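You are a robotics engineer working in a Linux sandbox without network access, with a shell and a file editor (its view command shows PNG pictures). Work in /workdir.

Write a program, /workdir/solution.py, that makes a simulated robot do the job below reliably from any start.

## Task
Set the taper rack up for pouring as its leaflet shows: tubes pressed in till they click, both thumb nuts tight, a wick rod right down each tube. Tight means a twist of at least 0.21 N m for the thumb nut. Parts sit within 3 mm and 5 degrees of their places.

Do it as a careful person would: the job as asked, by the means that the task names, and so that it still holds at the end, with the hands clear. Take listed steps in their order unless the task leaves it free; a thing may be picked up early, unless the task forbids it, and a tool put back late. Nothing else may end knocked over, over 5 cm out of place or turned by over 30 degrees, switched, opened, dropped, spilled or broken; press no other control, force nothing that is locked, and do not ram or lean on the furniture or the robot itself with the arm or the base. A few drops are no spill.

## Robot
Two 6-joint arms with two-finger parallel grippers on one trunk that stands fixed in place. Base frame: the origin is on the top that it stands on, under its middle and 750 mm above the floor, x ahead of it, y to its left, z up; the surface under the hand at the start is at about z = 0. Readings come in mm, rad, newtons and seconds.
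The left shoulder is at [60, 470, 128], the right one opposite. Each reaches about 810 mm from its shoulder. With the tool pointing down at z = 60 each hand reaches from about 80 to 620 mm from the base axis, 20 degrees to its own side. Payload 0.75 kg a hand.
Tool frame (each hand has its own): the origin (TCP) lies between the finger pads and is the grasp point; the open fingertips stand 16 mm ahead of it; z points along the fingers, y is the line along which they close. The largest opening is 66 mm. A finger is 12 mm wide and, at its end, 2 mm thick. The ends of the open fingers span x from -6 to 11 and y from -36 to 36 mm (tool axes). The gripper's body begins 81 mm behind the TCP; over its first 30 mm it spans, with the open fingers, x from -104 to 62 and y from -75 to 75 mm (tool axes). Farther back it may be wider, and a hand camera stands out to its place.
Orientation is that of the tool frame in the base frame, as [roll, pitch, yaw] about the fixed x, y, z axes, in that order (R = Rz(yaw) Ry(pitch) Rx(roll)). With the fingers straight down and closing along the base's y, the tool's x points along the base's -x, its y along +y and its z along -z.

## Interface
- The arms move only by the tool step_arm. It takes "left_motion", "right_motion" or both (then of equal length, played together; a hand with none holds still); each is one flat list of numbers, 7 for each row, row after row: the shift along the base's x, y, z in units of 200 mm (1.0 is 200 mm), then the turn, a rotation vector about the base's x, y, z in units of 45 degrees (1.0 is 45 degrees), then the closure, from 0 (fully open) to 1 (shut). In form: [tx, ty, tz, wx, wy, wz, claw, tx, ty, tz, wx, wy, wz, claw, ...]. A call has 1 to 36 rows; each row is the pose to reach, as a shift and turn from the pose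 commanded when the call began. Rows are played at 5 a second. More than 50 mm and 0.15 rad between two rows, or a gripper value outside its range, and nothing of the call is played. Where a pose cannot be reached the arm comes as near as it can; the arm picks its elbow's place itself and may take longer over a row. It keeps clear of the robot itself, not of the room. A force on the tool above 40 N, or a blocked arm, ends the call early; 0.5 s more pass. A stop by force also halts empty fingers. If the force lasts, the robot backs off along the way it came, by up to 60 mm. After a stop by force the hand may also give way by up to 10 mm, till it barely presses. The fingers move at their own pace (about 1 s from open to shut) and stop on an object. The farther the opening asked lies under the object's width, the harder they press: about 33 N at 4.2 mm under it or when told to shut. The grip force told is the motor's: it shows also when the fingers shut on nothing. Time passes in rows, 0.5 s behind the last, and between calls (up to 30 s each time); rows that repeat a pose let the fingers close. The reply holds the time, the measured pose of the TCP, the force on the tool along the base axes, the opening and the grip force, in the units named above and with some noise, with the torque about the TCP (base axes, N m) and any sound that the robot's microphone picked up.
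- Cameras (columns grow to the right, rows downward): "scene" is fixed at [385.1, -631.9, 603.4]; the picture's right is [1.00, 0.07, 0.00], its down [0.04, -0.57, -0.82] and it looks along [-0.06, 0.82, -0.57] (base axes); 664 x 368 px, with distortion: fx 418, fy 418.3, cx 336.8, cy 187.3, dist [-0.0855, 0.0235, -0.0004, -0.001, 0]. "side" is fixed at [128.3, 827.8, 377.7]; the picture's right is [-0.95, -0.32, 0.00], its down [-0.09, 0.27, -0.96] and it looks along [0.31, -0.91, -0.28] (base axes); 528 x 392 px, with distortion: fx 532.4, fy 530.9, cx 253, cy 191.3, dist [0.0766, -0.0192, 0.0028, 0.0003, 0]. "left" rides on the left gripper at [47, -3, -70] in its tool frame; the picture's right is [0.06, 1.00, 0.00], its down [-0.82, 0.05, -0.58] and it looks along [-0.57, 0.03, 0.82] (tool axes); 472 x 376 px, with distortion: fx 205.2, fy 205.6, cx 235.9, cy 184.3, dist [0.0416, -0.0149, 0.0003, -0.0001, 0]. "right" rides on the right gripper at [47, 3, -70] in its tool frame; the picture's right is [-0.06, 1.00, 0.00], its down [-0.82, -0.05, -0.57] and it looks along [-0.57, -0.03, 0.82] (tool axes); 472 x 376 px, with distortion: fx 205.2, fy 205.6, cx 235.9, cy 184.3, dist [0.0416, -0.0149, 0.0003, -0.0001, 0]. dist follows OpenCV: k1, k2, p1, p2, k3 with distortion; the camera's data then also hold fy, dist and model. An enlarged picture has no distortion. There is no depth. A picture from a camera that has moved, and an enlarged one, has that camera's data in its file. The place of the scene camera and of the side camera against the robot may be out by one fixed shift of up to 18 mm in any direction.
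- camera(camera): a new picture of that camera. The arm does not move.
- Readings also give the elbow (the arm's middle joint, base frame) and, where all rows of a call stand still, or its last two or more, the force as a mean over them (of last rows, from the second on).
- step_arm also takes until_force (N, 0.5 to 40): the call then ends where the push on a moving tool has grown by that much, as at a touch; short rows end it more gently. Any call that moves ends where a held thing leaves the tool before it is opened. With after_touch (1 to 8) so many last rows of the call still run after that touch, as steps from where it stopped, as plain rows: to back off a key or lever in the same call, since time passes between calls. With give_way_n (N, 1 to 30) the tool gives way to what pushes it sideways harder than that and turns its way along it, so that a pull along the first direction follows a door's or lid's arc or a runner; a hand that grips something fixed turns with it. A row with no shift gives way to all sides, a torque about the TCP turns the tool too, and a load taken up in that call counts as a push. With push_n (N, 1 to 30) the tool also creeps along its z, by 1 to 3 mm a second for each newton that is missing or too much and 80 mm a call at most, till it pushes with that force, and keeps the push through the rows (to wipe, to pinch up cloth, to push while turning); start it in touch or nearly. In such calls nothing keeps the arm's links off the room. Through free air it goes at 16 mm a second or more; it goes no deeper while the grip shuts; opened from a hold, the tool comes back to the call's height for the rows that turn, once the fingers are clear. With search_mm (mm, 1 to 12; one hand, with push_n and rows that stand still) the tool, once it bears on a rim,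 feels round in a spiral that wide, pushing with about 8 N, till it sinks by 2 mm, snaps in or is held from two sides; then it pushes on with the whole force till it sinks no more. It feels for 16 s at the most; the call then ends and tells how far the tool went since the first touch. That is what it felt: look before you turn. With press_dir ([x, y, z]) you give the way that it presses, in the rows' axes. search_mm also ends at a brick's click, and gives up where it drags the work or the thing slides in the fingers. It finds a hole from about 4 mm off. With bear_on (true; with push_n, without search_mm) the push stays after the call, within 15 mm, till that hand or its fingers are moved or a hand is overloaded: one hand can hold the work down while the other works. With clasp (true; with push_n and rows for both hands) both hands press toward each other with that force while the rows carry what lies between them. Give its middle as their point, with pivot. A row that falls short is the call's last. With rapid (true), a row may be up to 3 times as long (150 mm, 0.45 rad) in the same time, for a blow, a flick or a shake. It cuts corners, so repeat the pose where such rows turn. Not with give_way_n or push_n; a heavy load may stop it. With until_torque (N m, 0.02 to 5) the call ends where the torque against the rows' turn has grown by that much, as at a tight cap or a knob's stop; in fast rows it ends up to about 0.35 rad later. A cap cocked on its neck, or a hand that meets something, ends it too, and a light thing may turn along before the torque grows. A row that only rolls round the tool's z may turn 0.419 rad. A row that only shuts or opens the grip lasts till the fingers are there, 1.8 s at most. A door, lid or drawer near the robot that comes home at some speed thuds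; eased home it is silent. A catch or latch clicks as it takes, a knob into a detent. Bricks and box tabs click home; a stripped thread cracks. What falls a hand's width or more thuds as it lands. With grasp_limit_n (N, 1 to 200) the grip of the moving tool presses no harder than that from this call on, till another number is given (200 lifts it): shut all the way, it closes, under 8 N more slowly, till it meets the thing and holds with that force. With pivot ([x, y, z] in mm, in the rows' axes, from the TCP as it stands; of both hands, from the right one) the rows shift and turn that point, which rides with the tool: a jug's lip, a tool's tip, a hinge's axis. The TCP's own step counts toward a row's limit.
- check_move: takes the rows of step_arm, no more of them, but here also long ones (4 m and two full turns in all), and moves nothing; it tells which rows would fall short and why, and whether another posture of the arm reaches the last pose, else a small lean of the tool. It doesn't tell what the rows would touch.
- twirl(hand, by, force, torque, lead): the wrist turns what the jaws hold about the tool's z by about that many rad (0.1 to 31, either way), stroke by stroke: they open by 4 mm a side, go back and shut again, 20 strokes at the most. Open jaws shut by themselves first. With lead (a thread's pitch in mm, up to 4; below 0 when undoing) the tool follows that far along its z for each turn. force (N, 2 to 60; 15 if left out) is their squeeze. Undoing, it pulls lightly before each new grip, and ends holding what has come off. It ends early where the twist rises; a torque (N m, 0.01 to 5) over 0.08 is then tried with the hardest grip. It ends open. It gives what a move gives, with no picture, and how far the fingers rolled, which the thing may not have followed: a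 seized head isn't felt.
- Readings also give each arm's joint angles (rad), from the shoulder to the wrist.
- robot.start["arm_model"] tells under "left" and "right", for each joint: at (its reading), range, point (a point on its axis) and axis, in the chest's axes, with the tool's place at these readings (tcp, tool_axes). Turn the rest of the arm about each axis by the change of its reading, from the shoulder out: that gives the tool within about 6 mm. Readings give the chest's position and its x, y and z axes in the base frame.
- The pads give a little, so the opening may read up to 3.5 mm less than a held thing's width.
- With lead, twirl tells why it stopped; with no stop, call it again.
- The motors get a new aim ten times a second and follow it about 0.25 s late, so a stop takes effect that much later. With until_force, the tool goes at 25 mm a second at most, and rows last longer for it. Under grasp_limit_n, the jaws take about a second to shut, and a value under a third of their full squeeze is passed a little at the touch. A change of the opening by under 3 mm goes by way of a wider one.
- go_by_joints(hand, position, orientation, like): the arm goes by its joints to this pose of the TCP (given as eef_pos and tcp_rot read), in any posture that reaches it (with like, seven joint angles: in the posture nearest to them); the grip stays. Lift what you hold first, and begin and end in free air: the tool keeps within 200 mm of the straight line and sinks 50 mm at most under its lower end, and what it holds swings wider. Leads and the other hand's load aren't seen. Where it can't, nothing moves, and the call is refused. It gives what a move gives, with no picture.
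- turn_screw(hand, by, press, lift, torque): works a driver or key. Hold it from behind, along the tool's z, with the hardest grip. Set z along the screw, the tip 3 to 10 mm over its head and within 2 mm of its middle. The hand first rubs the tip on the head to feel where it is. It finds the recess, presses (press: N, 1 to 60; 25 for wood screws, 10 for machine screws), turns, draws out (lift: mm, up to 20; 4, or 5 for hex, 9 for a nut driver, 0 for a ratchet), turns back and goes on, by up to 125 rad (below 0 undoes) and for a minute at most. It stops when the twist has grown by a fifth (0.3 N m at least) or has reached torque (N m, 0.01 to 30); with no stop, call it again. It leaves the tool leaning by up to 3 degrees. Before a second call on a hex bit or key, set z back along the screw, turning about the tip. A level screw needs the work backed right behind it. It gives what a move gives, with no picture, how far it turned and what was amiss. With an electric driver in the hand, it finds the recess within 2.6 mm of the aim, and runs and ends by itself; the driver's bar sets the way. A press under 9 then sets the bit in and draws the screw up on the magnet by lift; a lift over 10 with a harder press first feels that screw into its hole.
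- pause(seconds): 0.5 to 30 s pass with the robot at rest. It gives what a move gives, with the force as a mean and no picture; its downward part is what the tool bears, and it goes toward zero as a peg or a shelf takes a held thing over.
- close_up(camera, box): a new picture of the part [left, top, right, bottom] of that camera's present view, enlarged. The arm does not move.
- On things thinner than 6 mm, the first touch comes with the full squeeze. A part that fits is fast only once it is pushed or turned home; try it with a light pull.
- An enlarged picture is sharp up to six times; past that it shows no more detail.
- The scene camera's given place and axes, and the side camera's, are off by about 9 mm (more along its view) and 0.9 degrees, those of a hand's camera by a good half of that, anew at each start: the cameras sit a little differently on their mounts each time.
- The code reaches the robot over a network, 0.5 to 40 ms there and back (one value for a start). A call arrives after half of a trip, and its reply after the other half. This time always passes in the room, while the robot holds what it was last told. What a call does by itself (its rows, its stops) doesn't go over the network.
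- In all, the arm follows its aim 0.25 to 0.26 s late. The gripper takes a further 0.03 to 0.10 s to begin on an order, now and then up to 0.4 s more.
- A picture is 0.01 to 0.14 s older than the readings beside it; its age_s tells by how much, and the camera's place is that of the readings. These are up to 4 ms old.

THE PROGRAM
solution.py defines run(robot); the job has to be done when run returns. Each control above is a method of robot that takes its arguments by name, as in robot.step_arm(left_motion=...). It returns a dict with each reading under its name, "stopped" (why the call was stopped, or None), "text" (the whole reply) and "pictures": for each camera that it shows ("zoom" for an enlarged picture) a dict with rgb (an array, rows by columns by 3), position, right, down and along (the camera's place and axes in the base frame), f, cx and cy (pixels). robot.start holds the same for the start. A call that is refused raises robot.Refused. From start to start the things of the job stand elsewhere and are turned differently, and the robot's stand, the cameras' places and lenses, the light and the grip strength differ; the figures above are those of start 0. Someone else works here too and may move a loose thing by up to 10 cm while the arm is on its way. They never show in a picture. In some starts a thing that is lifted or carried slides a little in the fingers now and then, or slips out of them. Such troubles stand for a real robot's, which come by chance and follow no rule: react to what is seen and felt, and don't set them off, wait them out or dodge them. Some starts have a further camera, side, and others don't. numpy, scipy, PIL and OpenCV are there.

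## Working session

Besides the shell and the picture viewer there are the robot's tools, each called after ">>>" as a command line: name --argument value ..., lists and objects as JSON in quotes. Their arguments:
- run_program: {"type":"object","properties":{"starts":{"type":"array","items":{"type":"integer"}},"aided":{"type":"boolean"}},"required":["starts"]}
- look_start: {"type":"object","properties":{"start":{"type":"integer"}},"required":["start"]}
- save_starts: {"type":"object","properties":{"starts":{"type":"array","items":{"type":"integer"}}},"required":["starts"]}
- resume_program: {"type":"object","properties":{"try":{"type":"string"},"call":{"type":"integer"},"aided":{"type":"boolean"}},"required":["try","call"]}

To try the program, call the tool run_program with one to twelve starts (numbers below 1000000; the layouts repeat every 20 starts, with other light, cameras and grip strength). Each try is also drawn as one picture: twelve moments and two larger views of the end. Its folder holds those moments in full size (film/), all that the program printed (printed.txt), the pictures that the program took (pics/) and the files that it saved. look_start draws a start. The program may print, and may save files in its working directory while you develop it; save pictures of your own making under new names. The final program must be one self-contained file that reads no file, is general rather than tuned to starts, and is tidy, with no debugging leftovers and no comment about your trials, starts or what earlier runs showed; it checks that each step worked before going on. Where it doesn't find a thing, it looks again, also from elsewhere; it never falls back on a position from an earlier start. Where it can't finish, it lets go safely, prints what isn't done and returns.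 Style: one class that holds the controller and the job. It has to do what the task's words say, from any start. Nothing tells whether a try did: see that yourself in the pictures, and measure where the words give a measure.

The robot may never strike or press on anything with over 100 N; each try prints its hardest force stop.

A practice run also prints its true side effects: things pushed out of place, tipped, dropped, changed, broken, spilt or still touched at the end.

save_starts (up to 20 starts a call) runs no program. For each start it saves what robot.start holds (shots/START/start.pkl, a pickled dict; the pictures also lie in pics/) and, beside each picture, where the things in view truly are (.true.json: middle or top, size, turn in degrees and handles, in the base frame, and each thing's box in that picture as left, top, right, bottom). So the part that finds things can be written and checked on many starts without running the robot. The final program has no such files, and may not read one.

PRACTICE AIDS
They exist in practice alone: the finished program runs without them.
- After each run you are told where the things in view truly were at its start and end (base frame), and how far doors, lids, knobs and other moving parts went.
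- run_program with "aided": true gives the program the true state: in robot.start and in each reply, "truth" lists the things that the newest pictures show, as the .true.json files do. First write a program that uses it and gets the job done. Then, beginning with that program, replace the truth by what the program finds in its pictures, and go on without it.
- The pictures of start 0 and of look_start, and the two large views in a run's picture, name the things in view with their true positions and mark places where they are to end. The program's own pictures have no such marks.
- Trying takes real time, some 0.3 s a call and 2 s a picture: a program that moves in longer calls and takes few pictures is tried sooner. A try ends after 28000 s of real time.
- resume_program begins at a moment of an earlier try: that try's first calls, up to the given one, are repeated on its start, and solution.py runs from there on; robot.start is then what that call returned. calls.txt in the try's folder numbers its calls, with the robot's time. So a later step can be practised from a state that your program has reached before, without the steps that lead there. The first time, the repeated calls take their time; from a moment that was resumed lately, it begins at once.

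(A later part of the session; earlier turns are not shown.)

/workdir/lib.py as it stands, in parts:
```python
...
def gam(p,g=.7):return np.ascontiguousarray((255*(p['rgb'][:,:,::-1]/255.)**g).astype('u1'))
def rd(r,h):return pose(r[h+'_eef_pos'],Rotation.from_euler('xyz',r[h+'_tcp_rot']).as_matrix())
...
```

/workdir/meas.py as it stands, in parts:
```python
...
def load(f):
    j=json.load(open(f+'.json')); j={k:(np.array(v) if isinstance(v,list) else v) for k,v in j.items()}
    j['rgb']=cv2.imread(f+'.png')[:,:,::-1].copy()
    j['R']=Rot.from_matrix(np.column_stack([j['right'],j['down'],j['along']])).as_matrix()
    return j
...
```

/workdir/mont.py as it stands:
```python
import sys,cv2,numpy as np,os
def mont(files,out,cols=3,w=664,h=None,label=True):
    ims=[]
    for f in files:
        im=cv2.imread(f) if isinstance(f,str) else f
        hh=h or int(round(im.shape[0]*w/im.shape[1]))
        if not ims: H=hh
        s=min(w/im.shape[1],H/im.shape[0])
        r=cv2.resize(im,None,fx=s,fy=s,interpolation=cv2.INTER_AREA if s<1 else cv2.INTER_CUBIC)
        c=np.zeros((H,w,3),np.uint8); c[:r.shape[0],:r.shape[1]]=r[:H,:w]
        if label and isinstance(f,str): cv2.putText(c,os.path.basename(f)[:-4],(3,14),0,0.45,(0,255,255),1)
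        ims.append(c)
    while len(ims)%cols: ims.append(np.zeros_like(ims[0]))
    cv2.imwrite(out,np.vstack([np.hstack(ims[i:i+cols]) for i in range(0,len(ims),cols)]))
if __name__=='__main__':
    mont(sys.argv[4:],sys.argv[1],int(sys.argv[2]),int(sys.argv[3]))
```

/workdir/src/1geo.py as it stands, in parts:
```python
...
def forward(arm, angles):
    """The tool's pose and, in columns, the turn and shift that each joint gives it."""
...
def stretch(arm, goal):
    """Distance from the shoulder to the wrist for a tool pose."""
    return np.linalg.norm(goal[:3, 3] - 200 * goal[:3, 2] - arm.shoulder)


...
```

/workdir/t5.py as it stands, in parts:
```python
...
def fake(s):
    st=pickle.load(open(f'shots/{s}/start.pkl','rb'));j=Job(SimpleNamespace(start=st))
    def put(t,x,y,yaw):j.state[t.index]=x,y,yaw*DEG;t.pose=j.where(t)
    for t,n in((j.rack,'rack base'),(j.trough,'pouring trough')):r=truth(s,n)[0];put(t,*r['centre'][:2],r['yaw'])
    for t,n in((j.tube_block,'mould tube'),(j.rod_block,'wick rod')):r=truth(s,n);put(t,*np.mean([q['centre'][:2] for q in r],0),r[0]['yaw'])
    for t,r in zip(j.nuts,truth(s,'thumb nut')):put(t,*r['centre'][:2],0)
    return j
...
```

```bash
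cd /workdir && export OMP_NUM_THREADS=1 OPENBLAS_NUM_THREADS=1 && python3 -c "
from t5 import *
j=fake(9);a=j.right;print(a.limits)
for e in np.arange(0,.9,.05):print('%.2f %.1f'%(e,stretch(a,forward(a,np.array([1.1,.87,e,0,2.1,1.1]))[0])),end='; ')
print()
for f in sorted(glob.glob('runs/0[23]*/log.pkl')):
    L=pickle.load(open(f,'rb'));e=[(min(l['r'][h+'_joint angles'][3] for h in('left','right')),l['n']) for l in L if 'left_eef_pos' in l['r']]
    print(f[5:-8],e[0][0],min(e[12:]),end=' | ')
"; echo; grep -n -B6 -A3 "Trying" runs/031_start27/out.txt runs/031_start28/out.txt | grep -v "  spot" | cut -c18-250; grep -v "  spot" runs/031_start25/out.txt | sed -n '10,200p' | cut -c1-230
```

```text
[[-3.05  3.05]
 [-1.82  1.22]
 [ 0.03  3.11]
 [-3.05  3.05]
 [-1.83  2.2 ]
 [-3.05  3.05]]
0.00 603.0; 0.05 604.3; 0.10 605.2; 0.15 605.8; 0.20 605.9; 0.25 605.7; 0.30 605.1; 0.35 604.2; 0.40 602.8; 0.45 601.1; 0.50 599.0; 0.55 596.5; 0.60 593.7; 0.65 590.4; 0.70 586.9; 0.75 582.9; 0.80 578.6; 0.85 573.9; 
020_start1 0.363 (0.583, 505) | 020_start5 1.346 (0.709, 79) | 020_start8 0.651 (0.227, 607) | 021_start5 1.346 (1.033, 125) | 021_start8 0.651 (0.627, 1266) | 022_start5 1.346 (0.698, 117) | 022_start8 0.651 (1.408, 27) | 023_start5 1.346 (0.773, 80) | 023_start8 0.651 (0.726, 224) | 024_start5 1.346 (0.735, 1500) | 024_start8 0.651 (0.536, 343) | 025_start14 0.761 (0.703, 118) | 025_start18 1.524 (0.667, 393) | 025_start19 0.784 (0.723, 81) | 025_start46 0.646 (0.688, 349) | 025_start50 0.443 (0.525, 312) | 025_start52 0.565 (0.555, 495) | 027_start18 1.524 (0.906, 36) | 027_start52 0.565 (0.887, 65) | 028_start0 0.7 (0.724, 197) | 028_start52 0.565 (0.62, 299) | 029_start18 1.524 (0.695, 324) | 029_start52 0.565 (0.218, 537) | 030_start18 1.524 (0.565, 664) | 030_start2 0.763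 (0.639, 301) | 030_start52 0.565 (0.764, 38) | 031_start20 0.728 (0.583, 202) | 031_start22 1.307 (0.71, 360) | 031_start23 0.668 (0.63, 327) | 031_start24 0.422 (0.6, 304) | 031_start25 1.335 (0.731, 175) | 031_start27 0.654 (0.654, 349) | 031_start28 0.625 (0.578, 380) | 031_start29 0.169 (0.033, 20) | 031_start38 1.475 (0.67, 474) | 031_start39 0.606 (0.606, 322) | 031_start66 0.677 (0.716, 412) | 031_start72 0.3 (0.737, 42) | 
out.txt-8-#26 t35 locate right rack True 0.81 [425.93  61.19  69.29] moved [  3.85  -0.18  -4.69 -12.73   9.45  -0.91]
out.txt-9-#28 t41 locate right rod block False 0.45 [396. 280.  36.] moved [ -0.41   1.21  -0.19  15.97  15.53 -11.55]
out.txt-10-#30 t46 locate right rod block False 0.36 [ 416. -372.   48.] moved [ -0.11  -0.04  -4.21 -10.54 -28.88   1.4 ]
out.txt-11-#36 t58 locate right rod block False 0.44 [384. 300.  42.] moved [ -0.42   1.37  -5.41  13.11  -7.91 -13.09]
out.txt:12:Trying again: the arm does not get where it should.
out.txt-13-#39 t63 ===== survey
out.txt-14-#55 t86 locate left rack True 0.93 [425.79  63.51  69.91] moved [-0.16  0.16 -2.21  7.17 -0.    0.84]
out.txt-15-#57 t90 locate left tube block True 0.94 [400.06 312.32  36.62] moved [-0.08 -0.02  0.54 11.94  4.89  2.02]

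out.txt-131-#214 t412   over stud [0.81 0.66 5.41] gap 27.0 grip 8.1
out.txt-132-#216 t415   lift 45 [-0.45 -0.58 -0.    1.48 -0.4  50.98] gap 42.0 grip 0.1 F [-0.1 -0.2 -2.3]
out.txt-133-#220 t420 locate left rack True 0.79 [387.38  79.66  85.75] moved [0.12 0.   0.02 0.04 0.49 0.35]
out.txt-135-seat nut 115 [ 0.2  0.2 -3.6]
out.txt-136-#222 t420   true_up [ 0.3   0.26 -2.58]
out.txt:137:Trying again: the hand met something in its way.
out.txt-138-#226 t429 ===== set_nut
out.txt-139-#230 t430 locate left rack True 0.76 [387.34  79.41  85.65] moved [ 0.04  0.04 -0.11 -0.4   0.2   0.25]
#41 t71 ===== set_tube
#44 t80 locate left tube block True 0.93 [340.67 359.67  62.41] moved [ 0.24 -0.01 -0.01  0.68  0.63 -0.08]
#49 t88   settle 1 [ 0.09  0.63 -0.07] stretch 341 tilt 0
#51 t92   grasp miss [-0.2  -0.03 -0.15 -1.67 -0.88 -2.44] held [ -0.79  -0.05 -17.22]
#52 t94   lift 45 [ 0.05  0.25 -0.1  -0.08 -0.28 45.67] gap 20.8 grip 32.7 F [-0.7 -0.5 -2.7]
#57 t105 locate left rack True 0.90 [313.66 109.74  83.96] moved [-0.15  0.02  0.07 -0.23 -1.24  0.01]
#57 t105   load 0.85 [-0.06 -0.33 -0.   -0.11 -0.11  0.46] tip [-0.52  0.48 78.31] lean 0.2
#66 t127   settle 9 [ 0.89 -0.56  0.64] stretch 516 tilt 0
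#67 t130    step_arm STOP stopped in row 14 (left hand): until_force HEARD snap
#67 t130   sink (26, 9) [ -0.12   0.83 -16.18] F [-1.7  2.  -5. ] latched 1
#69 t133   lift 45 [-0.69 -0.07 -0.23  1.24 -2.39 52.97] gap 29.7 grip 0.1 F [ 0.6 -0.3 -3.2]
#69 t133 ===== set_tube
#73 t140 locate left tube block True 0.96 [340.12 359.49  62.58] moved [ 0.08 -0.    0.07  0.03  0.43 -0.27]
#80 t152   settle 3 [-0.22 -0.07 -0.14] stretch 337 tilt 0
#82 t155   grasp miss [ 0.33  0.4  -0.41 -0.87 -0.69 -1.71] held [ -1.51   0.04 -17.26]
#83 t158   lift 45 [ 0.1  -0.06  0.12  1.1  -0.89 47.15] gap 21.0 grip 32.9 F [ 0.1  0.8 -1.8]
#88 t168 locate left rack True 0.93 [312.83 109.65  84.05] moved [ 0.01 -0.02  0.    0.02  0.98  0.14]
#88 t168   load 0.82 [-0.25 -0.14 -0.   -0.06  0.12  0.55] tip [-2.21 -0.05 78.19] lean -0.5
#94 t183   settle 6 [-0.5   0.1   0.48] stretch 488 tilt 1
#95 t186    step_arm STOP stopped in row 15 (left hand): until_force HEARD snap
#95 t186   sink (26, 9) [  0.59   0.23 -15.43] F [0.4 1.1 1.8] latched 2
#97 t189   lift 45 [-0.29 -0.25  0.    1.25 -3.17 51.19] gap 29.9 grip 0.1 F [ 0.3  0.5 -1.6]
#97 t189 ===== set_tube
#101 t196 locate left tube block True 0.95 [340.53 359.42  62.55] moved [ 0.08 -0.01 -0.15  0.25 -0.16  0.09]
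#106 t205   settle 1 [ 0.3  -0.07 -0.7 ] stretch 387 tilt 0
#108 t208   grasp miss [ 0.33  0.24 -0.51 -1.13  2.05 -0.6 ] held [ -0.44   0.08 -15.3 ]
#109 t210   lift 45 [-0.11 -0.03 -0.    0.23 -0.61 45.33] gap 20.8 grip 32.9 F [ 1.   0.2 -2.7]
#112 t220    step_arm STOP stopped in row 5 (left hand): the held thing left the tool HEARD thud
Trying again: the tube has left the fingers.
#112 t220 ===== set_tube
#115 t224 locate left tube block True 0.93 [340.11 359.54  62.95] moved [ 0.15 -0.    0.38 -0.06  0.88  0.05]
#119 t235   scan tube [317.55 129.5    0.  ] (350, 150) 14.7s 0.32 [448. 189.  11.] [ 0.13  0.99 -0.03]; 0.30 [452. 176.  12.] [-0.3  -0.96  0.01]; 0.29 [451. 176.  13.] [ 0.33  0.94 -0.06]; 0.29 [485. 169.  11.] [-0.33 -0.94 -0.0
#123 t246   scan tube [448.01 189.2   10.68] (230, 25) 16.0s 0.25 [451. 195.  12.] [-0.12 -0.99 -0.  ]; 0.24 [447. 193.   9.] [ 0.1   0.99 -0.02]; 0.24 [446. 179.   6.] [-0.11 -0.99 -0.  ]; 0.24 [478. 179.  13.] [ 0.32  0.94 -0.05
#123 t246   confirm (array([470.56, 171.36,  16.22]), array([ 0.35,  0.93, -0.13]))
#123 t246   plan_grip left 12 inf None 0.1s
#123 t246   plan_grip right 12 inf None 0.1s
#123 t246   plan_grip left 100 10.3 ('lean -100 tilt 12', array([ -8.85,   1.85, -77.62])) 0.5s
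#123 t246   plan_grip right 100 inf None 0.7s
#129 t265   settle 2 [-0.14 -0.64  0.23] stretch 383 tilt 0
#131 t268   grasp miss [ 0.31 -0.21 -0.48  1.43  1.83  0.98] held [ -0.2    0.1  -14.08]
#132 t271   lift 45 [ 0.03  0.3   0.11  1.33 -0.82 44.13] gap 20.9 grip 32.6 F [ 1.1 -0.2 -4.2]
#135 t279    step_arm STOP stopped in row 5 (left hand): until_force HEARD None
#137 t279 locate left rack True 0.72 [312.22 109.59  84.06] moved [ 0.18  0.   -0.11  0.04  1.39  0.5 ]
#137 t279   load 0.81 [-0.14  0.02 -0.    0.05  0.11 -0.51] tip [ 0.26 -0.55 82.43] lean 0.2
#138 t283    step_arm STOP None HEARD snap
Trying again: the hand met something in its way.
#139 t285    step_arm STOP None HEARD pop
#139 t285 ===== set_tube
#142 t292    step_arm STOP stopped in row 7 (left hand): until_force HEARD None
#144 t292 locate left rack True 0.72 [312.16 109.55  83.94] moved [ 0.12  0.01 -0.11  0.07  0.59  0.41]
#144 t292   load 0.65 [-16.2    2.99  -0.1    1.03  15.18 -19.24] tip [-11.29  -4.52  97.74] lean -16.0
#145 t297    step_arm STOP None HEARD snap
Trying again: the hand met something in its way.
#146 t298 ===== set_tube
#151 t306 locate left rack True 0.71 [311.43 109.57  84.03] moved [ 0.02 -0.06  0.13  0.05  0.81 -0.6 ]
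#151 t306   load 0.63 [-0.06  0.58  0.    0.33  0.72 -3.49] tip [-11.65  -5.36 101.22] lean -16.1
Trying again: the hand met something in its way.
#153 t312 ===== set_tube
#158 t321 locate left rack True 0.88 [311.75 109.65  84.46] moved [ 0.21  0.18  0.12 -0.33  0.04  0.03]
#158 t321   load 0.65 [0.29 0.19 0.   0.04 0.52 0.67] tip [-10.5   -5.61 100.83] lean -15.8
Trying again: the hand met something in its way.
#160 t327 ===== set_tube
#165 t335 locate left rack True 0.89 [311.77 109.78  84.44] moved [ 0.07  0.05 -0.1   0.02  0.14  0.08]
#165 t335   load 0.65 [-0.07  0.16  0.    0.07  0.24 -0.66] tip [-10.56  -5.85 101.49] lean -15.9
Trying again: the hand met something in its way.
#167 t341 ===== set_tube
#172 t350 locate left rack True 0.79 [311.73 109.74  84.61] moved [ 0.16  0.1   0.05 -0.28  0.44  0.29]
#172 t350   load 0.64 [ 0.04  0.53  0.    0.11  1.06 -0.16] tip [ -9.51  -6.65 101.88] lean -15.8
Trying again: the hand met something in its way.
#174 t356 ===== set_tube
#178 t363 locate left rack True 0.89 [311.95 109.75  84.62] moved [ 0.04  0.04 -0.03 -0.08 -0.16 -0.1 ]
#178 t363   load 0.63 [ 0.72  1.22  0.   -0.32  1.37 -6.82] tip [ -8.86  -9.61 108.9 ] lean -15.1
#181 t372    step_arm STOP None HEARD pop
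#183 t376    step_arm STOP None HEARD snap
#185 t380    step_arm STOP None HEARD pop
#188 t387   settle 10 [-0.75  0.05 -0.31] stretch 534 tilt 16
#189 t388    step_arm STOP stopped in row 4 (left hand): until_force HEARD None
#189 t388   sink (26, 9) [-0.6   1.5  -0.27] F [-2.9  4.4 -1.4] latched 2
#190 t390    step_arm STOP None HEARD snap
#190 t390   sink (8, 12) [ 1.2  -2.39 -1.06] F [-1.2  1.   5.6] latched 3
Giving up: the tube does not click in.
#191 t392    step_arm STOP None HEARD pop
#191 t392 ===== finish
#191 t392   set_down left [353.56 323.56  92.84] [ 0.    0.01 -1.  ]
#195 t405   settle 2 [-0.07  0.46 -0.44] stretch 387 tilt 0
#196 t412   sink (53, 5) [  0.51  -0.35 -51.96] F [ 0.9 -0.4  1.2] latched 2
#198 t415   lift 45 [-0.04 -0.1   0.14 -0.51  0.25 46.66] gap 36.5 grip 0.1 F [-0.4 -0.6 -2.5]
#198 t415   down at [339.98 331.3   63.74] [-0.19  0.21  0.96]
Not done: 2 tubes to click in, 1 trough to put on, 2 nuts to tighten, 4 rods to put in.
```

View /workdir/runs/031_start25/film.png

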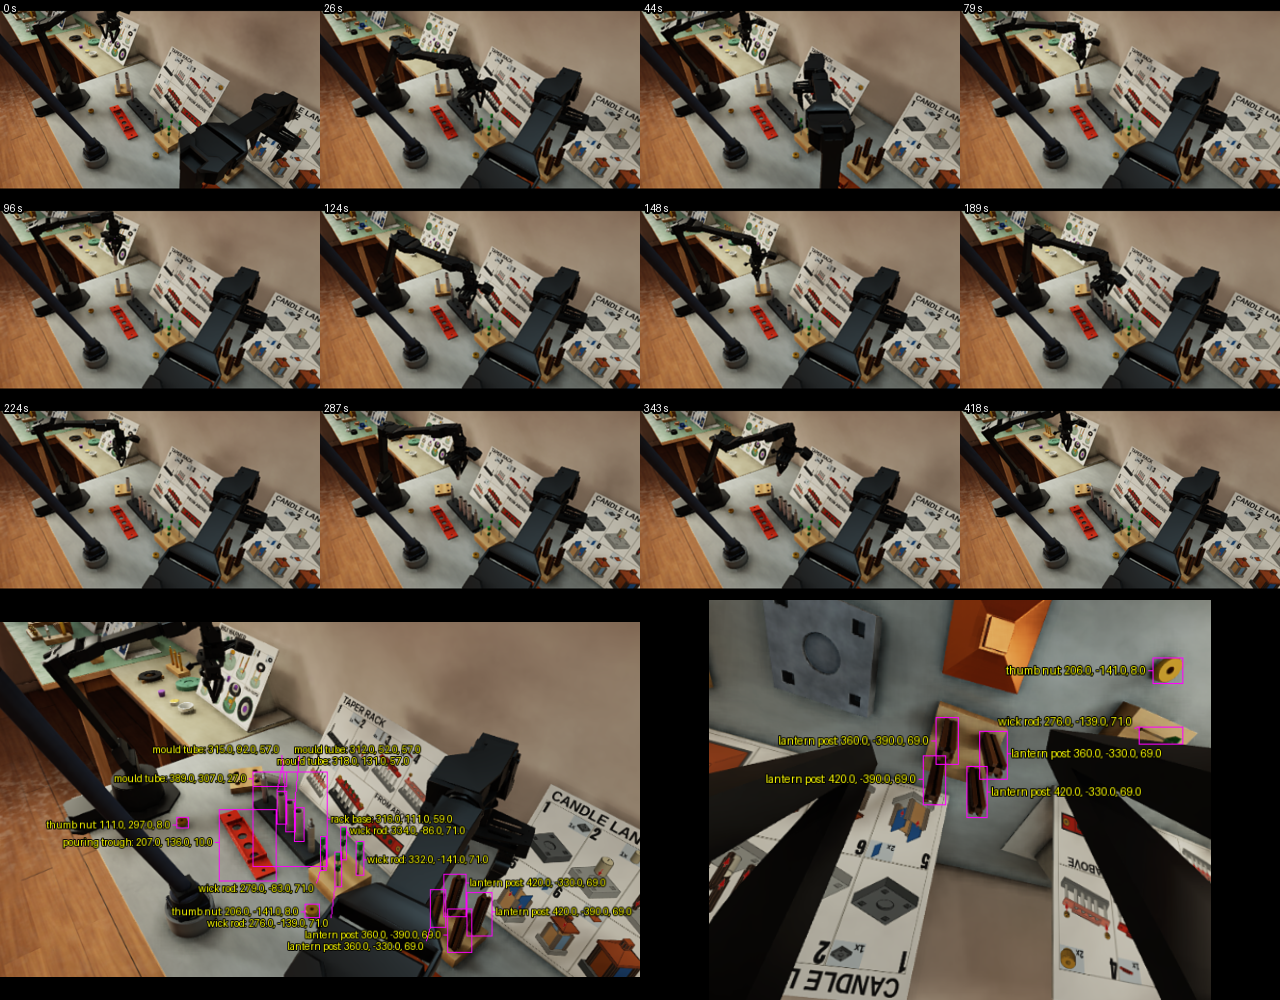

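```bash
cd /workdir && grep -v "  spot" runs/031_start20/out.txt | awk '/left the tool/{f=1} f' | cut -c1-250 | head -90
```

```text
(no output)
```

View /workdir/runs/031_start20/film.png

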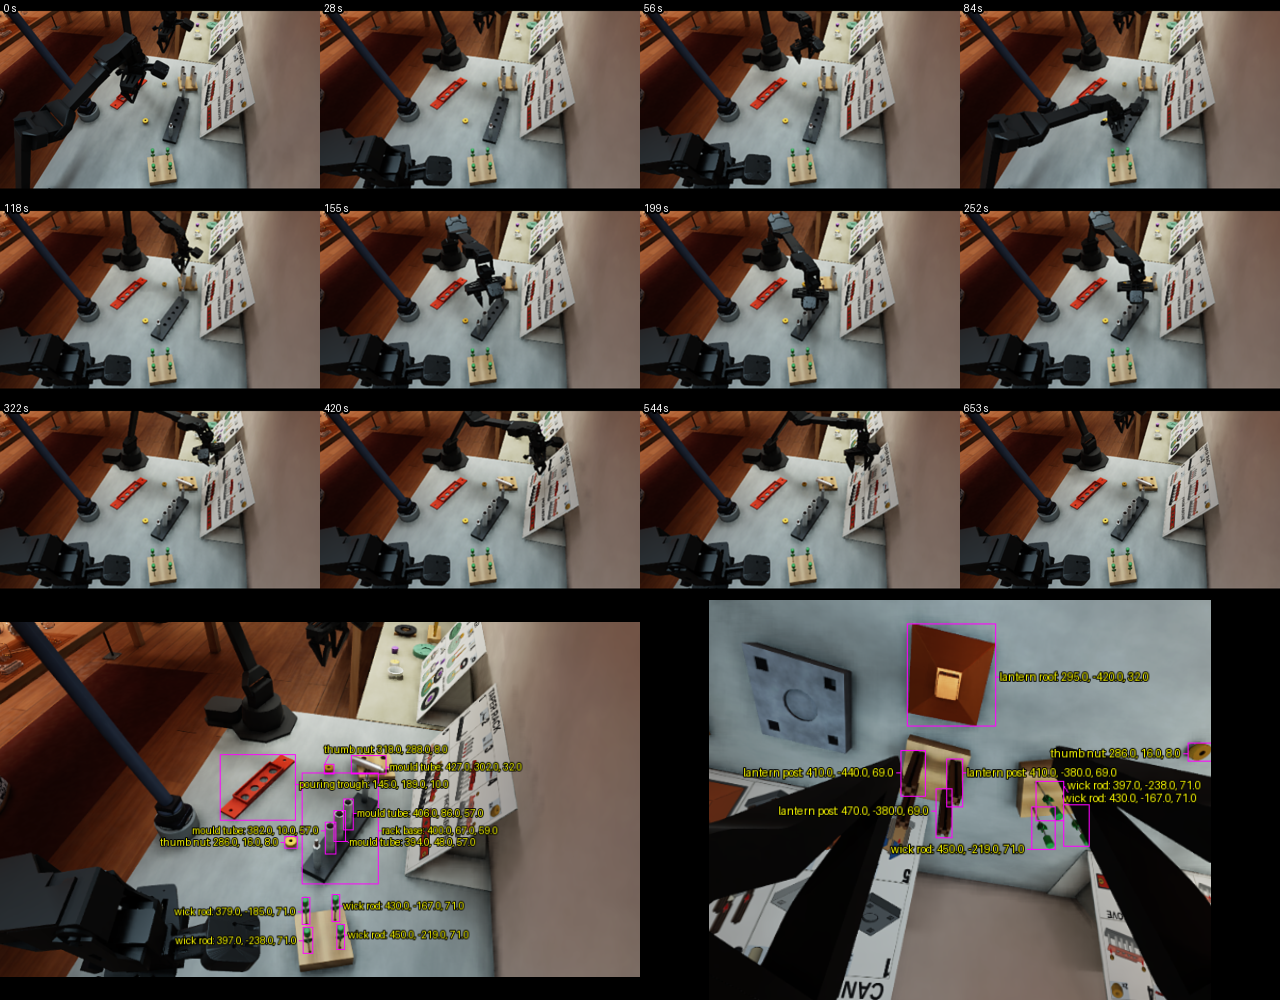

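```bash
cd /workdir && grep -v "  spot" runs/031_start20/out.txt | grep -B4 -A60 -m1 "has left the fingers" | cut -c1-230; export OMP_NUM_THREADS=1; python3 -c "
from lib import *
L=pickle.load(open('runs/031_start20/log.pkl','rb'))
for l in L:
    r=l['r']
    if 'left_motion' in l['kw'] and 165<l['n']<200:print(l['n'],r['left_eef_pos'],rd(r,'left')[:3,2],r['left_ft_force'],r['left_joint angles'],(r.get('stopped') or '')[:150])
L=pickle.load(open('runs/031_start27/log.pkl','rb'))
for l in L[24:40]:
    r=l['r']
    if 'left_eef_pos' in r:print(l['n'],list(l['kw']),r['left_eef_pos'],r['right_eef_pos'],r['right_ft_force'],r['right_joint angles'],(r.get('stopped') or '')[:150])
"; head -12 runs/031_start27/out.txt | cut -c1-200
```

```text
#141 t269 locate left tube block True 0.96 [441.2  319.96  15.72] moved [-0.03  0.04 -0.07 -0.72 -0.16 -0.12]
#146 t277   settle 1 [-0.25 -0.   -2.16] stretch 490 tilt 0
#148 t280   grasp miss [ 0.16  0.21 -0.2  -0.64  1.26 -0.77] held [ -0.69   0.   -16.12]
#149 t282   lift 45 [ 0.1  -0.04 -0.02  2.32 -1.33 47.76] gap 21.1 grip 22.4 F [ 0.5  0.7 -2.6]
Trying again: the tube has left the fingers.
#150 t284 ===== set_tube
#153 t287 locate left tube block True 0.94 [441.34 320.29  15.85] moved [-0.   -0.    0.13  0.26  0.28 -0.12]
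#157 t296   scan tube [481.5  298.15   0.  ] (350, 150) 16.0s 0.33 [538. 344.  10.] [0.11 0.99 0.  ]; 0.30 [610. 248.  29.] [-0.67 -0.48  0.57]; 0.30 [594. 262.  41.] [-0.62  0.    0.79]; 0.30 [537. 341.  12.] [-0.14 -0.99  0.04];
#161 t307   scan tube [538.35 343.64   9.91] (230, 25) 15.7s 0.29 [533. 345.  14.] [0.08 1.   0.03]; 0.26 [540. 330.  12.] [-0.96 -0.26  0.01]; 0.26 [535. 356.  12.] [-0.08 -1.   -0.06]; 0.25 [561. 341.  16.] [ 0.14  0.99 -0.07];
#161 t307   confirm (array([560.94, 340.83,  16.12]), array([ 0.14,  0.99, -0.08]))
#161 t307   plan_grip left 12 14.7 ('lean 55 tilt 40', array([ -3.55,   0.  , -21.08])) 0.0s
#161 t307   plan_grip right 12 inf None 0.0s
#161 t307   plan_grip left 100 8.9 ('lean -100 tilt 24', array([-11.66,   5.2 , -78.28])) 0.2s
#161 t307   plan_grip right 100 inf None 0.1s
Trying again: the hand met something in its way.
#168 t331 ===== set_tube
#171 t337 locate left tube block True 0.91 [441.4  320.15  15.91] moved [-0.01  0.02  0.04  0.01 -0.25 -0.43]
#175 t346   scan tube [560.94 340.83   0.  ] (350, 150) 19.0s 0.37 [624. 187.  14.] [-0.2  -0.98 -0.  ]; 0.34 [615. 181.  24.] [ 0.38  0.9  -0.19]; 0.33 [628. 197.  13.] [0.1  0.99 0.03]; 0.32 [604. 194.  43.] [ 0.63  0.26 -0.73];
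#179 t358   scan tube [623.81 186.56  14.41] (230, 25) 15.2s 0.18 [616. 211.  10.] [-0.18 -0.98  0.  ]; 0.17 [598. 175.  12.] [-0.15 -0.99 -0.  ]; 0.16 [609. 172.  19.] [ 0.21  0.97 -0.11]; 0.15 [602. 197.  14.] [-1.   -0.   -0.01
#179 t358   confirm (array([622.99, 214.12,   9.41]), array([-0.14, -0.99, -0.07]))
#179 t358   plan_grip left 12 inf None 0.0s
#179 t358   plan_grip right 12 inf None 0.0s
#179 t358   plan_grip left 100 13.4 ('lean 80 tilt 28', array([-12.19,  -5.41, -69.62])) 0.3s
#179 t358   plan_grip right 100 inf None 0.4s
#181 t372    step_arm STOP stopped in row 6 (left hand): the force on the tool passed its limit at 58 N (the readings are from after the stop) HEARD None
Trying again: the arm does not get where it should.
#182 t374 ===== set_tube
#185 t380 locate left tube block True 0.92 [441.31 320.38  15.98] moved [ 0.    0.02  0.06 -0.08  0.27 -0.24]
#189 t389   scan tube [622.99 214.12   0.  ] (350, 150) 14.3s 0.27 [565. 191.   9.] [-0.    1.   -0.01]; 0.25 [615. 271.  41.] [-0.52 -0.14  0.84]; 0.24 [612. 202.  16.] [-0.    1.    0.04]; 0.24 [570. 203.  13.] [-0.16 -0.99  0. 
#193 t401   scan tube [564.99 191.27   9.5 ] (230, 25) 15.4s 0.22 [569. 188.  13.] [0.01 1.   0.  ]; 0.21 [565. 181.   8.] [ 0.   -1.    0.01]; 0.21 [560. 209.  40.] [ 0.12 -0.71 -0.69]; 0.20 [569. 202.  12.] [ 0.01 -1.   -0.01];
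#193 t401   confirm None
#197 t420   scan tube [614.54 270.77  41.3 ] (230, 25) 19.0s 0.19 [602. 293.  15.] [-1.    0.   -0.02]; 0.19 [612. 302.  13.] [ 0.03 -1.   -0.03]; 0.18 [612. 293.  45.] [-0.48 -0.26  0.84]; 0.17 [602. 266.  17.] [-1.    0.03 -0.02
#197 t420   confirm None
#201 t436   scan tube [612.28 201.59  16.26] (230, 25) 17.2s 0.20 [607. 220.  11.] [ 0.17  0.98 -0.08]; 0.20 [615. 198.   9.] [0.17 0.99 0.  ]; 0.19 [599. 227.  49.] [ 0.5   0.21 -0.84]; 0.18 [596. 187.  40.] [-0.35  0.5   0.8 ];
#201 t436   confirm (array([611.23, 202.71,   6.93]), array([ 0.19,  0.98, -0.05]))
#201 t436   plan_grip left 12 inf None 0.0s
#201 t436   plan_grip right 12 inf None 0.0s
#201 t436   plan_grip left 100 14.3 ('lean -85 tilt 14', array([-12.81,   2.72, -74.86])) 0.3s
#201 t436   plan_grip right 100 inf None 0.2s
Trying again: the arm does not get where it should.
Trying again: the arm does not get where it should.
#206 t462 ===== set_tube
#209 t468 locate left tube block True 0.92 [441.04 320.43  15.95] moved [-0.    0.03 -0.04 -0.33  0.1  -0.29]
#213 t477   scan tube [611.23 202.71   0.  ] (350, 150) 14.2s 0.25 [624. 238.  16.] [ 0.19  0.98 -0.03]; 0.25 [607. 210.  14.] [0.18 0.98 0.05]; 0.24 [565. 188.  15.] [ 0.15  0.99 -0.02]; 0.24 [608. 217.  13.] [-0.27 -0.96  0.05];
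#217 t489   scan tube [623.86 238.01  15.57] (230, 25) 13.9s 0.18 [619. 235.   9.] [ 0.19  0.98 -0.  ]; 0.17 [625. 267.  11.] [-0.18 -0.98  0.01]; 0.16 [605. 240.  17.] [ 0.15  0.99 -0.08]; 0.16 [622. 253.  12.] [0.18 0.98 0.  ];
#217 t489   confirm (array([634.19, 230.23,  13.9 ]), array([ 0.17,  0.98, -0.02]))
#217 t489   plan_grip left 12 21.3 ('lean 55 tilt 38', array([ -7.4 ,   1.57, -18.26])) 0.0s
#217 t489   plan_grip right 12 inf None 0.0s
#217 t489   plan_grip left 100 14.1 ('lean -100 tilt 25', array([-11.86,   5.28, -78.32])) 0.3s
#217 t489   plan_grip right 100 inf None 0.4s
#219 t501    step_arm STOP stopped in row 6 (left hand): the force on the tool passed its limit at 54 N (the readings are from after the stop) HEARD None
Trying again: the arm does not get where it should.
#220 t502 ===== set_tube
#223 t508 locate left tube block True 0.93 [440.97 320.43  15.91] moved [-0.    0.03 -0.06 -0.15  0.02 -0.22]
#227 t518   scan tube [634.19 230.23   0.  ] (350, 150) 16.4s 0.27 [564. 198.  13.] [-0.01  1.   -0.04]; 0.25 [565. 194.  11.] [-0.   -1.   -0.02]; 0.25 [563. 218.  34.] [ 0.02 -0.89 -0.46]; 0.25 [603. 227.  39.] [-0.36  0.48  0.8
#231 t530   scan tube [564.07 197.59  13.35] (230, 25) 15.1s 0.23 [565. 193.   6.] [ 0. -1.  0.]; 0.22 [568. 194.  13.] [ 0.    1.   -0.01]; 0.21 [560. 209.  38.] [ 0.09 -0.78 -0.61]; 0.19 [565. 197.  21.] [0.06 0.97 0.22];
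#231 t530   confirm None
#235 t548   scan tube [603.31 226.89  39.1 ] (230, 25) 19.0s 0.23 [572. 212.   9.] [0.14 0.99 0.02]; 0.23 [572. 207.   7.] [-0.14 -0.99  0.  ]; 0.21 [601. 251.  43.] [-0.46 -0.13  0.88]; 0.20 [574. 236.  12.] [ 0.16  0.99 -0.02];
#235 t548   confirm (array([619.38, 205.69,  16.44]), array([-0.22, -0.97,  0.11]))
#235 t548   plan_grip left 12 inf None 0.0s
#235 t548   plan_grip right 12 inf None 0.0s
#235 t548   plan_grip left 100 13.1 ('lean 80 tilt 24', array([-11.53,  -5.18, -10.74])) 0.3s
#235 t548   plan_grip right 100 inf None 0.3s
#237 t566    step_arm STOP stopped in row 6 (left hand): the force on the tool passed its limit at 56 N (the readings are from after the stop) HEARD None
Trying again: the arm does not get where it should.
166 [562.9, 307.2, 68.9] [ 0.42  0.04 -0.91] [-7.5, 2.7, 10.9] [0.386, 0.431, 0.0, 1.574, -0.284, 0.761, -1.103] 
167 [559.5, 305.3, 68.0] [ 0.41  0.04 -0.91] [-7.8, 1.5, 1.8] [0.391, 0.429, 0.0, 1.574, -0.281, 0.773, -1.094] 
168 [562.4, 307.1, 171.3] [ 0.42  0.03 -0.91] [0.6, 0.1, -2.8] [0.384, 0.335, 0.0, 1.365, -0.216, 1.063, -1.213] 
169 [448.8, 318.1, 187.5] [-0.    0.04 -1.  ] [4.9, -0.9, 1.0] [0.389, 0.213, 0.0, 1.429, -0.035, 1.518, 0.045] 
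172 [508.6, 407.7, 252.5] [ 0.16 -0.21 -0.96] [-3.2, 0.4, -1.5] [0.051, 0.202, 0.0, 1.251, 0.199, 1.513, -0.785] 
174 [485.1, 307.5, 257.1] [ 0.24  0.11 -0.96] [-0.8, 0.4, 0.5] [0.457, 0.215, 0.0, 1.218, -0.209, 1.534, 0.812] 
176 [595.1, 224.0, 169.1] [ 0.21 -0.29 -0.93] [-5.8, 2.4, -1.8] [0.363, 0.646, 0.0, 0.845, 0.202, 1.342, -0.712] 
178 [576.0, 188.5, 181.1] [ 0.37  0.02 -0.93] [7.0, -3.8, -0.2] [0.576, 0.646, 0.0, 0.81, -0.23, 1.377, 0.745] 
180 [623.3, 232.9, 173.7] [ 0.42  0.16 -0.89] [-5.6, 2.1, 0.4] [0.511, 0.787, 0.0, 0.602, -0.353, 1.447, -1.154] 
181 [624.3, 231.9, 173.2] [ 0.53  0.15 -0.84] [-7.1, 3.8, -1.4] [0.529, 0.663, 0.0, 0.866, -0.436, 1.218, -1.026] stopped in row 6 (left hand): the force on the tool passed its limit at 58 N (the readings are from after the stop); the commanded pose is now the mea
182 [624.5, 232.3, 173.6] [ 0.53  0.15 -0.84] [-4.6, 1.1, 0.3] [0.529, 0.663, 0.0, 0.864, -0.436, 1.22, -1.026] 
183 [449.3, 316.9, 194.7] [ 0.02  0.03 -1.  ] [4.4, -1.7, 1.3] [0.393, 0.197, 0.0, 1.428, -0.038, 1.51, 0.054] 
186 [562.5, 297.3, 239.1] [ 0.19 -0.26 -0.95] [-4.9, 1.1, -1.5] [0.253, 0.452, 0.0, 0.93, 0.208, 1.501, -0.756] 
188 [524.0, 204.8, 248.7] [ 0.35  0.04 -0.94] [-1.3, 1.4, 0.2] [0.604, 0.463, 0.0, 0.887, -0.227, 1.518, 0.782] 
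190 [551.0, 220.9, 176.2] [ 0.1  -0.24 -0.97] [-0.5, -0.4, 1.2] [0.405, 0.571, 0.0, 0.93, 0.182, 1.449, -0.686] 
192 [534.5, 186.1, 171.3] [ 0.26  0.05 -0.96] [0.5, -0.4, 0.0] [0.607, 0.583, 0.0, 0.927, -0.19, 1.443, 0.721] 
194 [592.4, 298.4, 191.8] [ 0.17 -0.25 -0.95] [-5.5, 1.0, -1.3] [0.241, 0.592, 0.0, 0.85, 0.202, 1.477, -0.684] 
196 [582.0, 263.1, 189.6] [ 0.29  0.09 -0.95] [6.0, -3.6, 1.4] [0.454, 0.593, 0.0, 0.855, -0.216, 1.464, 0.721] 
198 [588.0, 233.9, 173.8] [ 0.16 -0.26 -0.95] [-3.1, 0.5, -0.4] [0.354, 0.658, 0.0, 0.798, 0.194, 1.44, -0.684] 
24 ['right_motion'] [279.2, 390.3, 292.4] [388.0, 17.3, 166.8] [-2.0, -4.9, -1.5] [0.979, 0.616, 0.0, 0.899, -0.003, 1.29, 1.319] 
27 ['right_motion'] [278.7, 390.6, 292.7] [346.5, 160.3, 169.5] [-2.4, -6.5, -1.4] [1.124, 0.756, 0.0, 0.806, 0.098, 0.78, 0.005] 
29 ['right_motion'] [278.5, 390.7, 292.8] [401.9, -371.3, 217.6] [-3.0, -1.6, -2.1] [0.258, -0.012, 0.0, 1.621, 0.04, 1.532, 0.049] 
31 ['right_motion'] [278.4, 390.7, 292.9] [281.8, -393.8, 278.9] [2.5, 0.4, 1.4] [0.286, -0.394, 0.0, 1.796, 0.054, 1.745, 0.002] 
32 ['left_motion'] [169.3, 230.4, 317.4] [281.5, -393.8, 278.8] [2.1, -0.1, 0.4] [0.286, -0.394, 0.0, 1.798, 0.054, 1.745, 0.002] 
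34 ['left_motion'] [278.8, 393.6, 275.4] [281.3, -393.8, 278.7] [1.4, 0.6, 0.3] [0.286, -0.394, 0.0, 1.798, 0.054, 1.747, 0.002] 
35 ['right_motion'] [278.9, 393.5, 274.5] [332.8, 171.8, 150.9] [-3.2, -6.5, -0.6] [1.162, 0.756, 0.0, 0.89, 0.037, 0.651, 0.063] 
37 ['right_motion'] [278.9, 393.5, 274.3] [332.7, 173.3, 173.5] [-3.0, -6.3, -1.8] [1.162, 0.756, 0.0, 0.815, 0.038, 0.724, 0.058] 
38 ['right_motion'] [278.9, 393.5, 274.1] [292.3, 157.4, 237.8] [3.3, 4.3, -1.2] [1.21, 0.463, 0.0, 1.354, 0.414, 0.058, -0.335] 
39 ['right_motion', 'grasp_limit_n'] [278.9, 393.5, 274.0] [291.9, 157.1, 237.8] [2.8, 4.5, -1.2] [1.21, 0.461, 0.0, 1.358, 0.459, 0.054, -0.374] 
#0 t0 ===== survey
#19 t21 locate left rack True 0.91 [425.51  68.42  71.  ] moved [ 1.91  2.73  5.43 15.02  2.36  0.17]
#21 t25 locate left tube block True 0.62 [ 458.74 -166.32   86.01] moved [ 0.08  0.28  2.3  -0.07  9.44  1.78]
#22 t25   spot 0.59 [-1.53 -0.9   0.   -2.04  3.37 -0.11]
#22 t25   spot 0.38 [ 0.48  0.01  0.   -0.   -0.86  0.1 ]
#22 t25   spot 0.31 [-0.16  0.12  0.   -0.38  1.24 -0.14]
#22 t25   spot 0.23 [ 0.07  0.   -0.   -0.27  0.1   0.02]
#26 t35 locate right rack True 0.81 [425.93  61.19  69.29] moved [  3.85  -0.18  -4.69 -12.73   9.45  -0.91]
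#28 t41 locate right rod block False 0.45 [396. 280.  36.] moved [ -0.41   1.21  -0.19  15.97  15.53 -11.55]
#30 t46 locate right rod block False 0.36 [ 416. -372.   48.] moved [ -0.11  -0.04  -4.21 -10.54 -28.88   1.4 ]
#36 t58 locate right rod block False 0.44 [384. 300.  42.] moved [ -0.42   1.37  -5.41  13.11  -7.91 -13.09]
Trying again: the arm does not get where it should.
```

```bash
cd /workdir && export OMP_NUM_THREADS=1 OPENBLAS_NUM_THREADS=1 && cat show.py mont.py && python3 -c "
from lib import *
ims=[]
for run,ns in(('031_start20',(152,155,157,159,161,177)),('031_start25',(117,119,123))):
    L,P=load(run)
    for p in P:
        if p['n'] in ns:im=gam(p,.9);cv2.putText(im,str(p['n']),(5,25),0,.9,(0,255,255),2);ims.append(cv2.resize(im,(620,494),interpolation=cv2.INTER_CUBIC))
print(len(ims))
cv2.imwrite('pics/m.png',np.vstack([np.hstack((ims+[0*ims[0]]*9)[i:i+3]) for i in range(0,9,3)]))
"
```

```text
from lib import *
# show.py run n,n,n [run n,n ...]
ims=sum([show(r,[int(x) for x in ns.split(',')]) for r,ns in zip(sys.argv[1::2],sys.argv[2::2])],[])
c=min(3,len(ims)) if len(ims)!=4 else 2
mont(ims,'pics/m.png',c,{1:900,2:700,3:560}[c])
import sys,cv2,numpy as np,os
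def mont(files,out,cols=3,w=664,h=None,label=True):
    ims=[]
    for f in files:
        im=cv2.imread(f) if isinstance(f,str) else f
        hh=h or int(round(im.shape[0]*w/im.shape[1]))
        if not ims: H=hh
        s=min(w/im.shape[1],H/im.shape[0])
        r=cv2.resize(im,None,fx=s,fy=s,interpolation=cv2.INTER_AREA if s<1 else cv2.INTER_CUBIC)
        c=np.zeros((H,w,3),np.uint8); c[:r.shape[0],:r.shape[1]]=r[:H,:w]
        if label and isinstance(f,str): cv2.putText(c,os.path.basename(f)[:-4],(3,14),0,0.45,(0,255,255),1)
        ims.append(c)
    while len(ims)%cols: ims.append(np.zeros_like(ims[0]))
    cv2.imwrite(out,np.vstack([np.hstack(ims[i:i+cols]) for i in range(0,len(ims),cols)]))
if __name__=='__main__':
    mont(sys.argv[4:],sys.argv[1],int(sys.argv[2]),int(sys.argv[3]))
9
```

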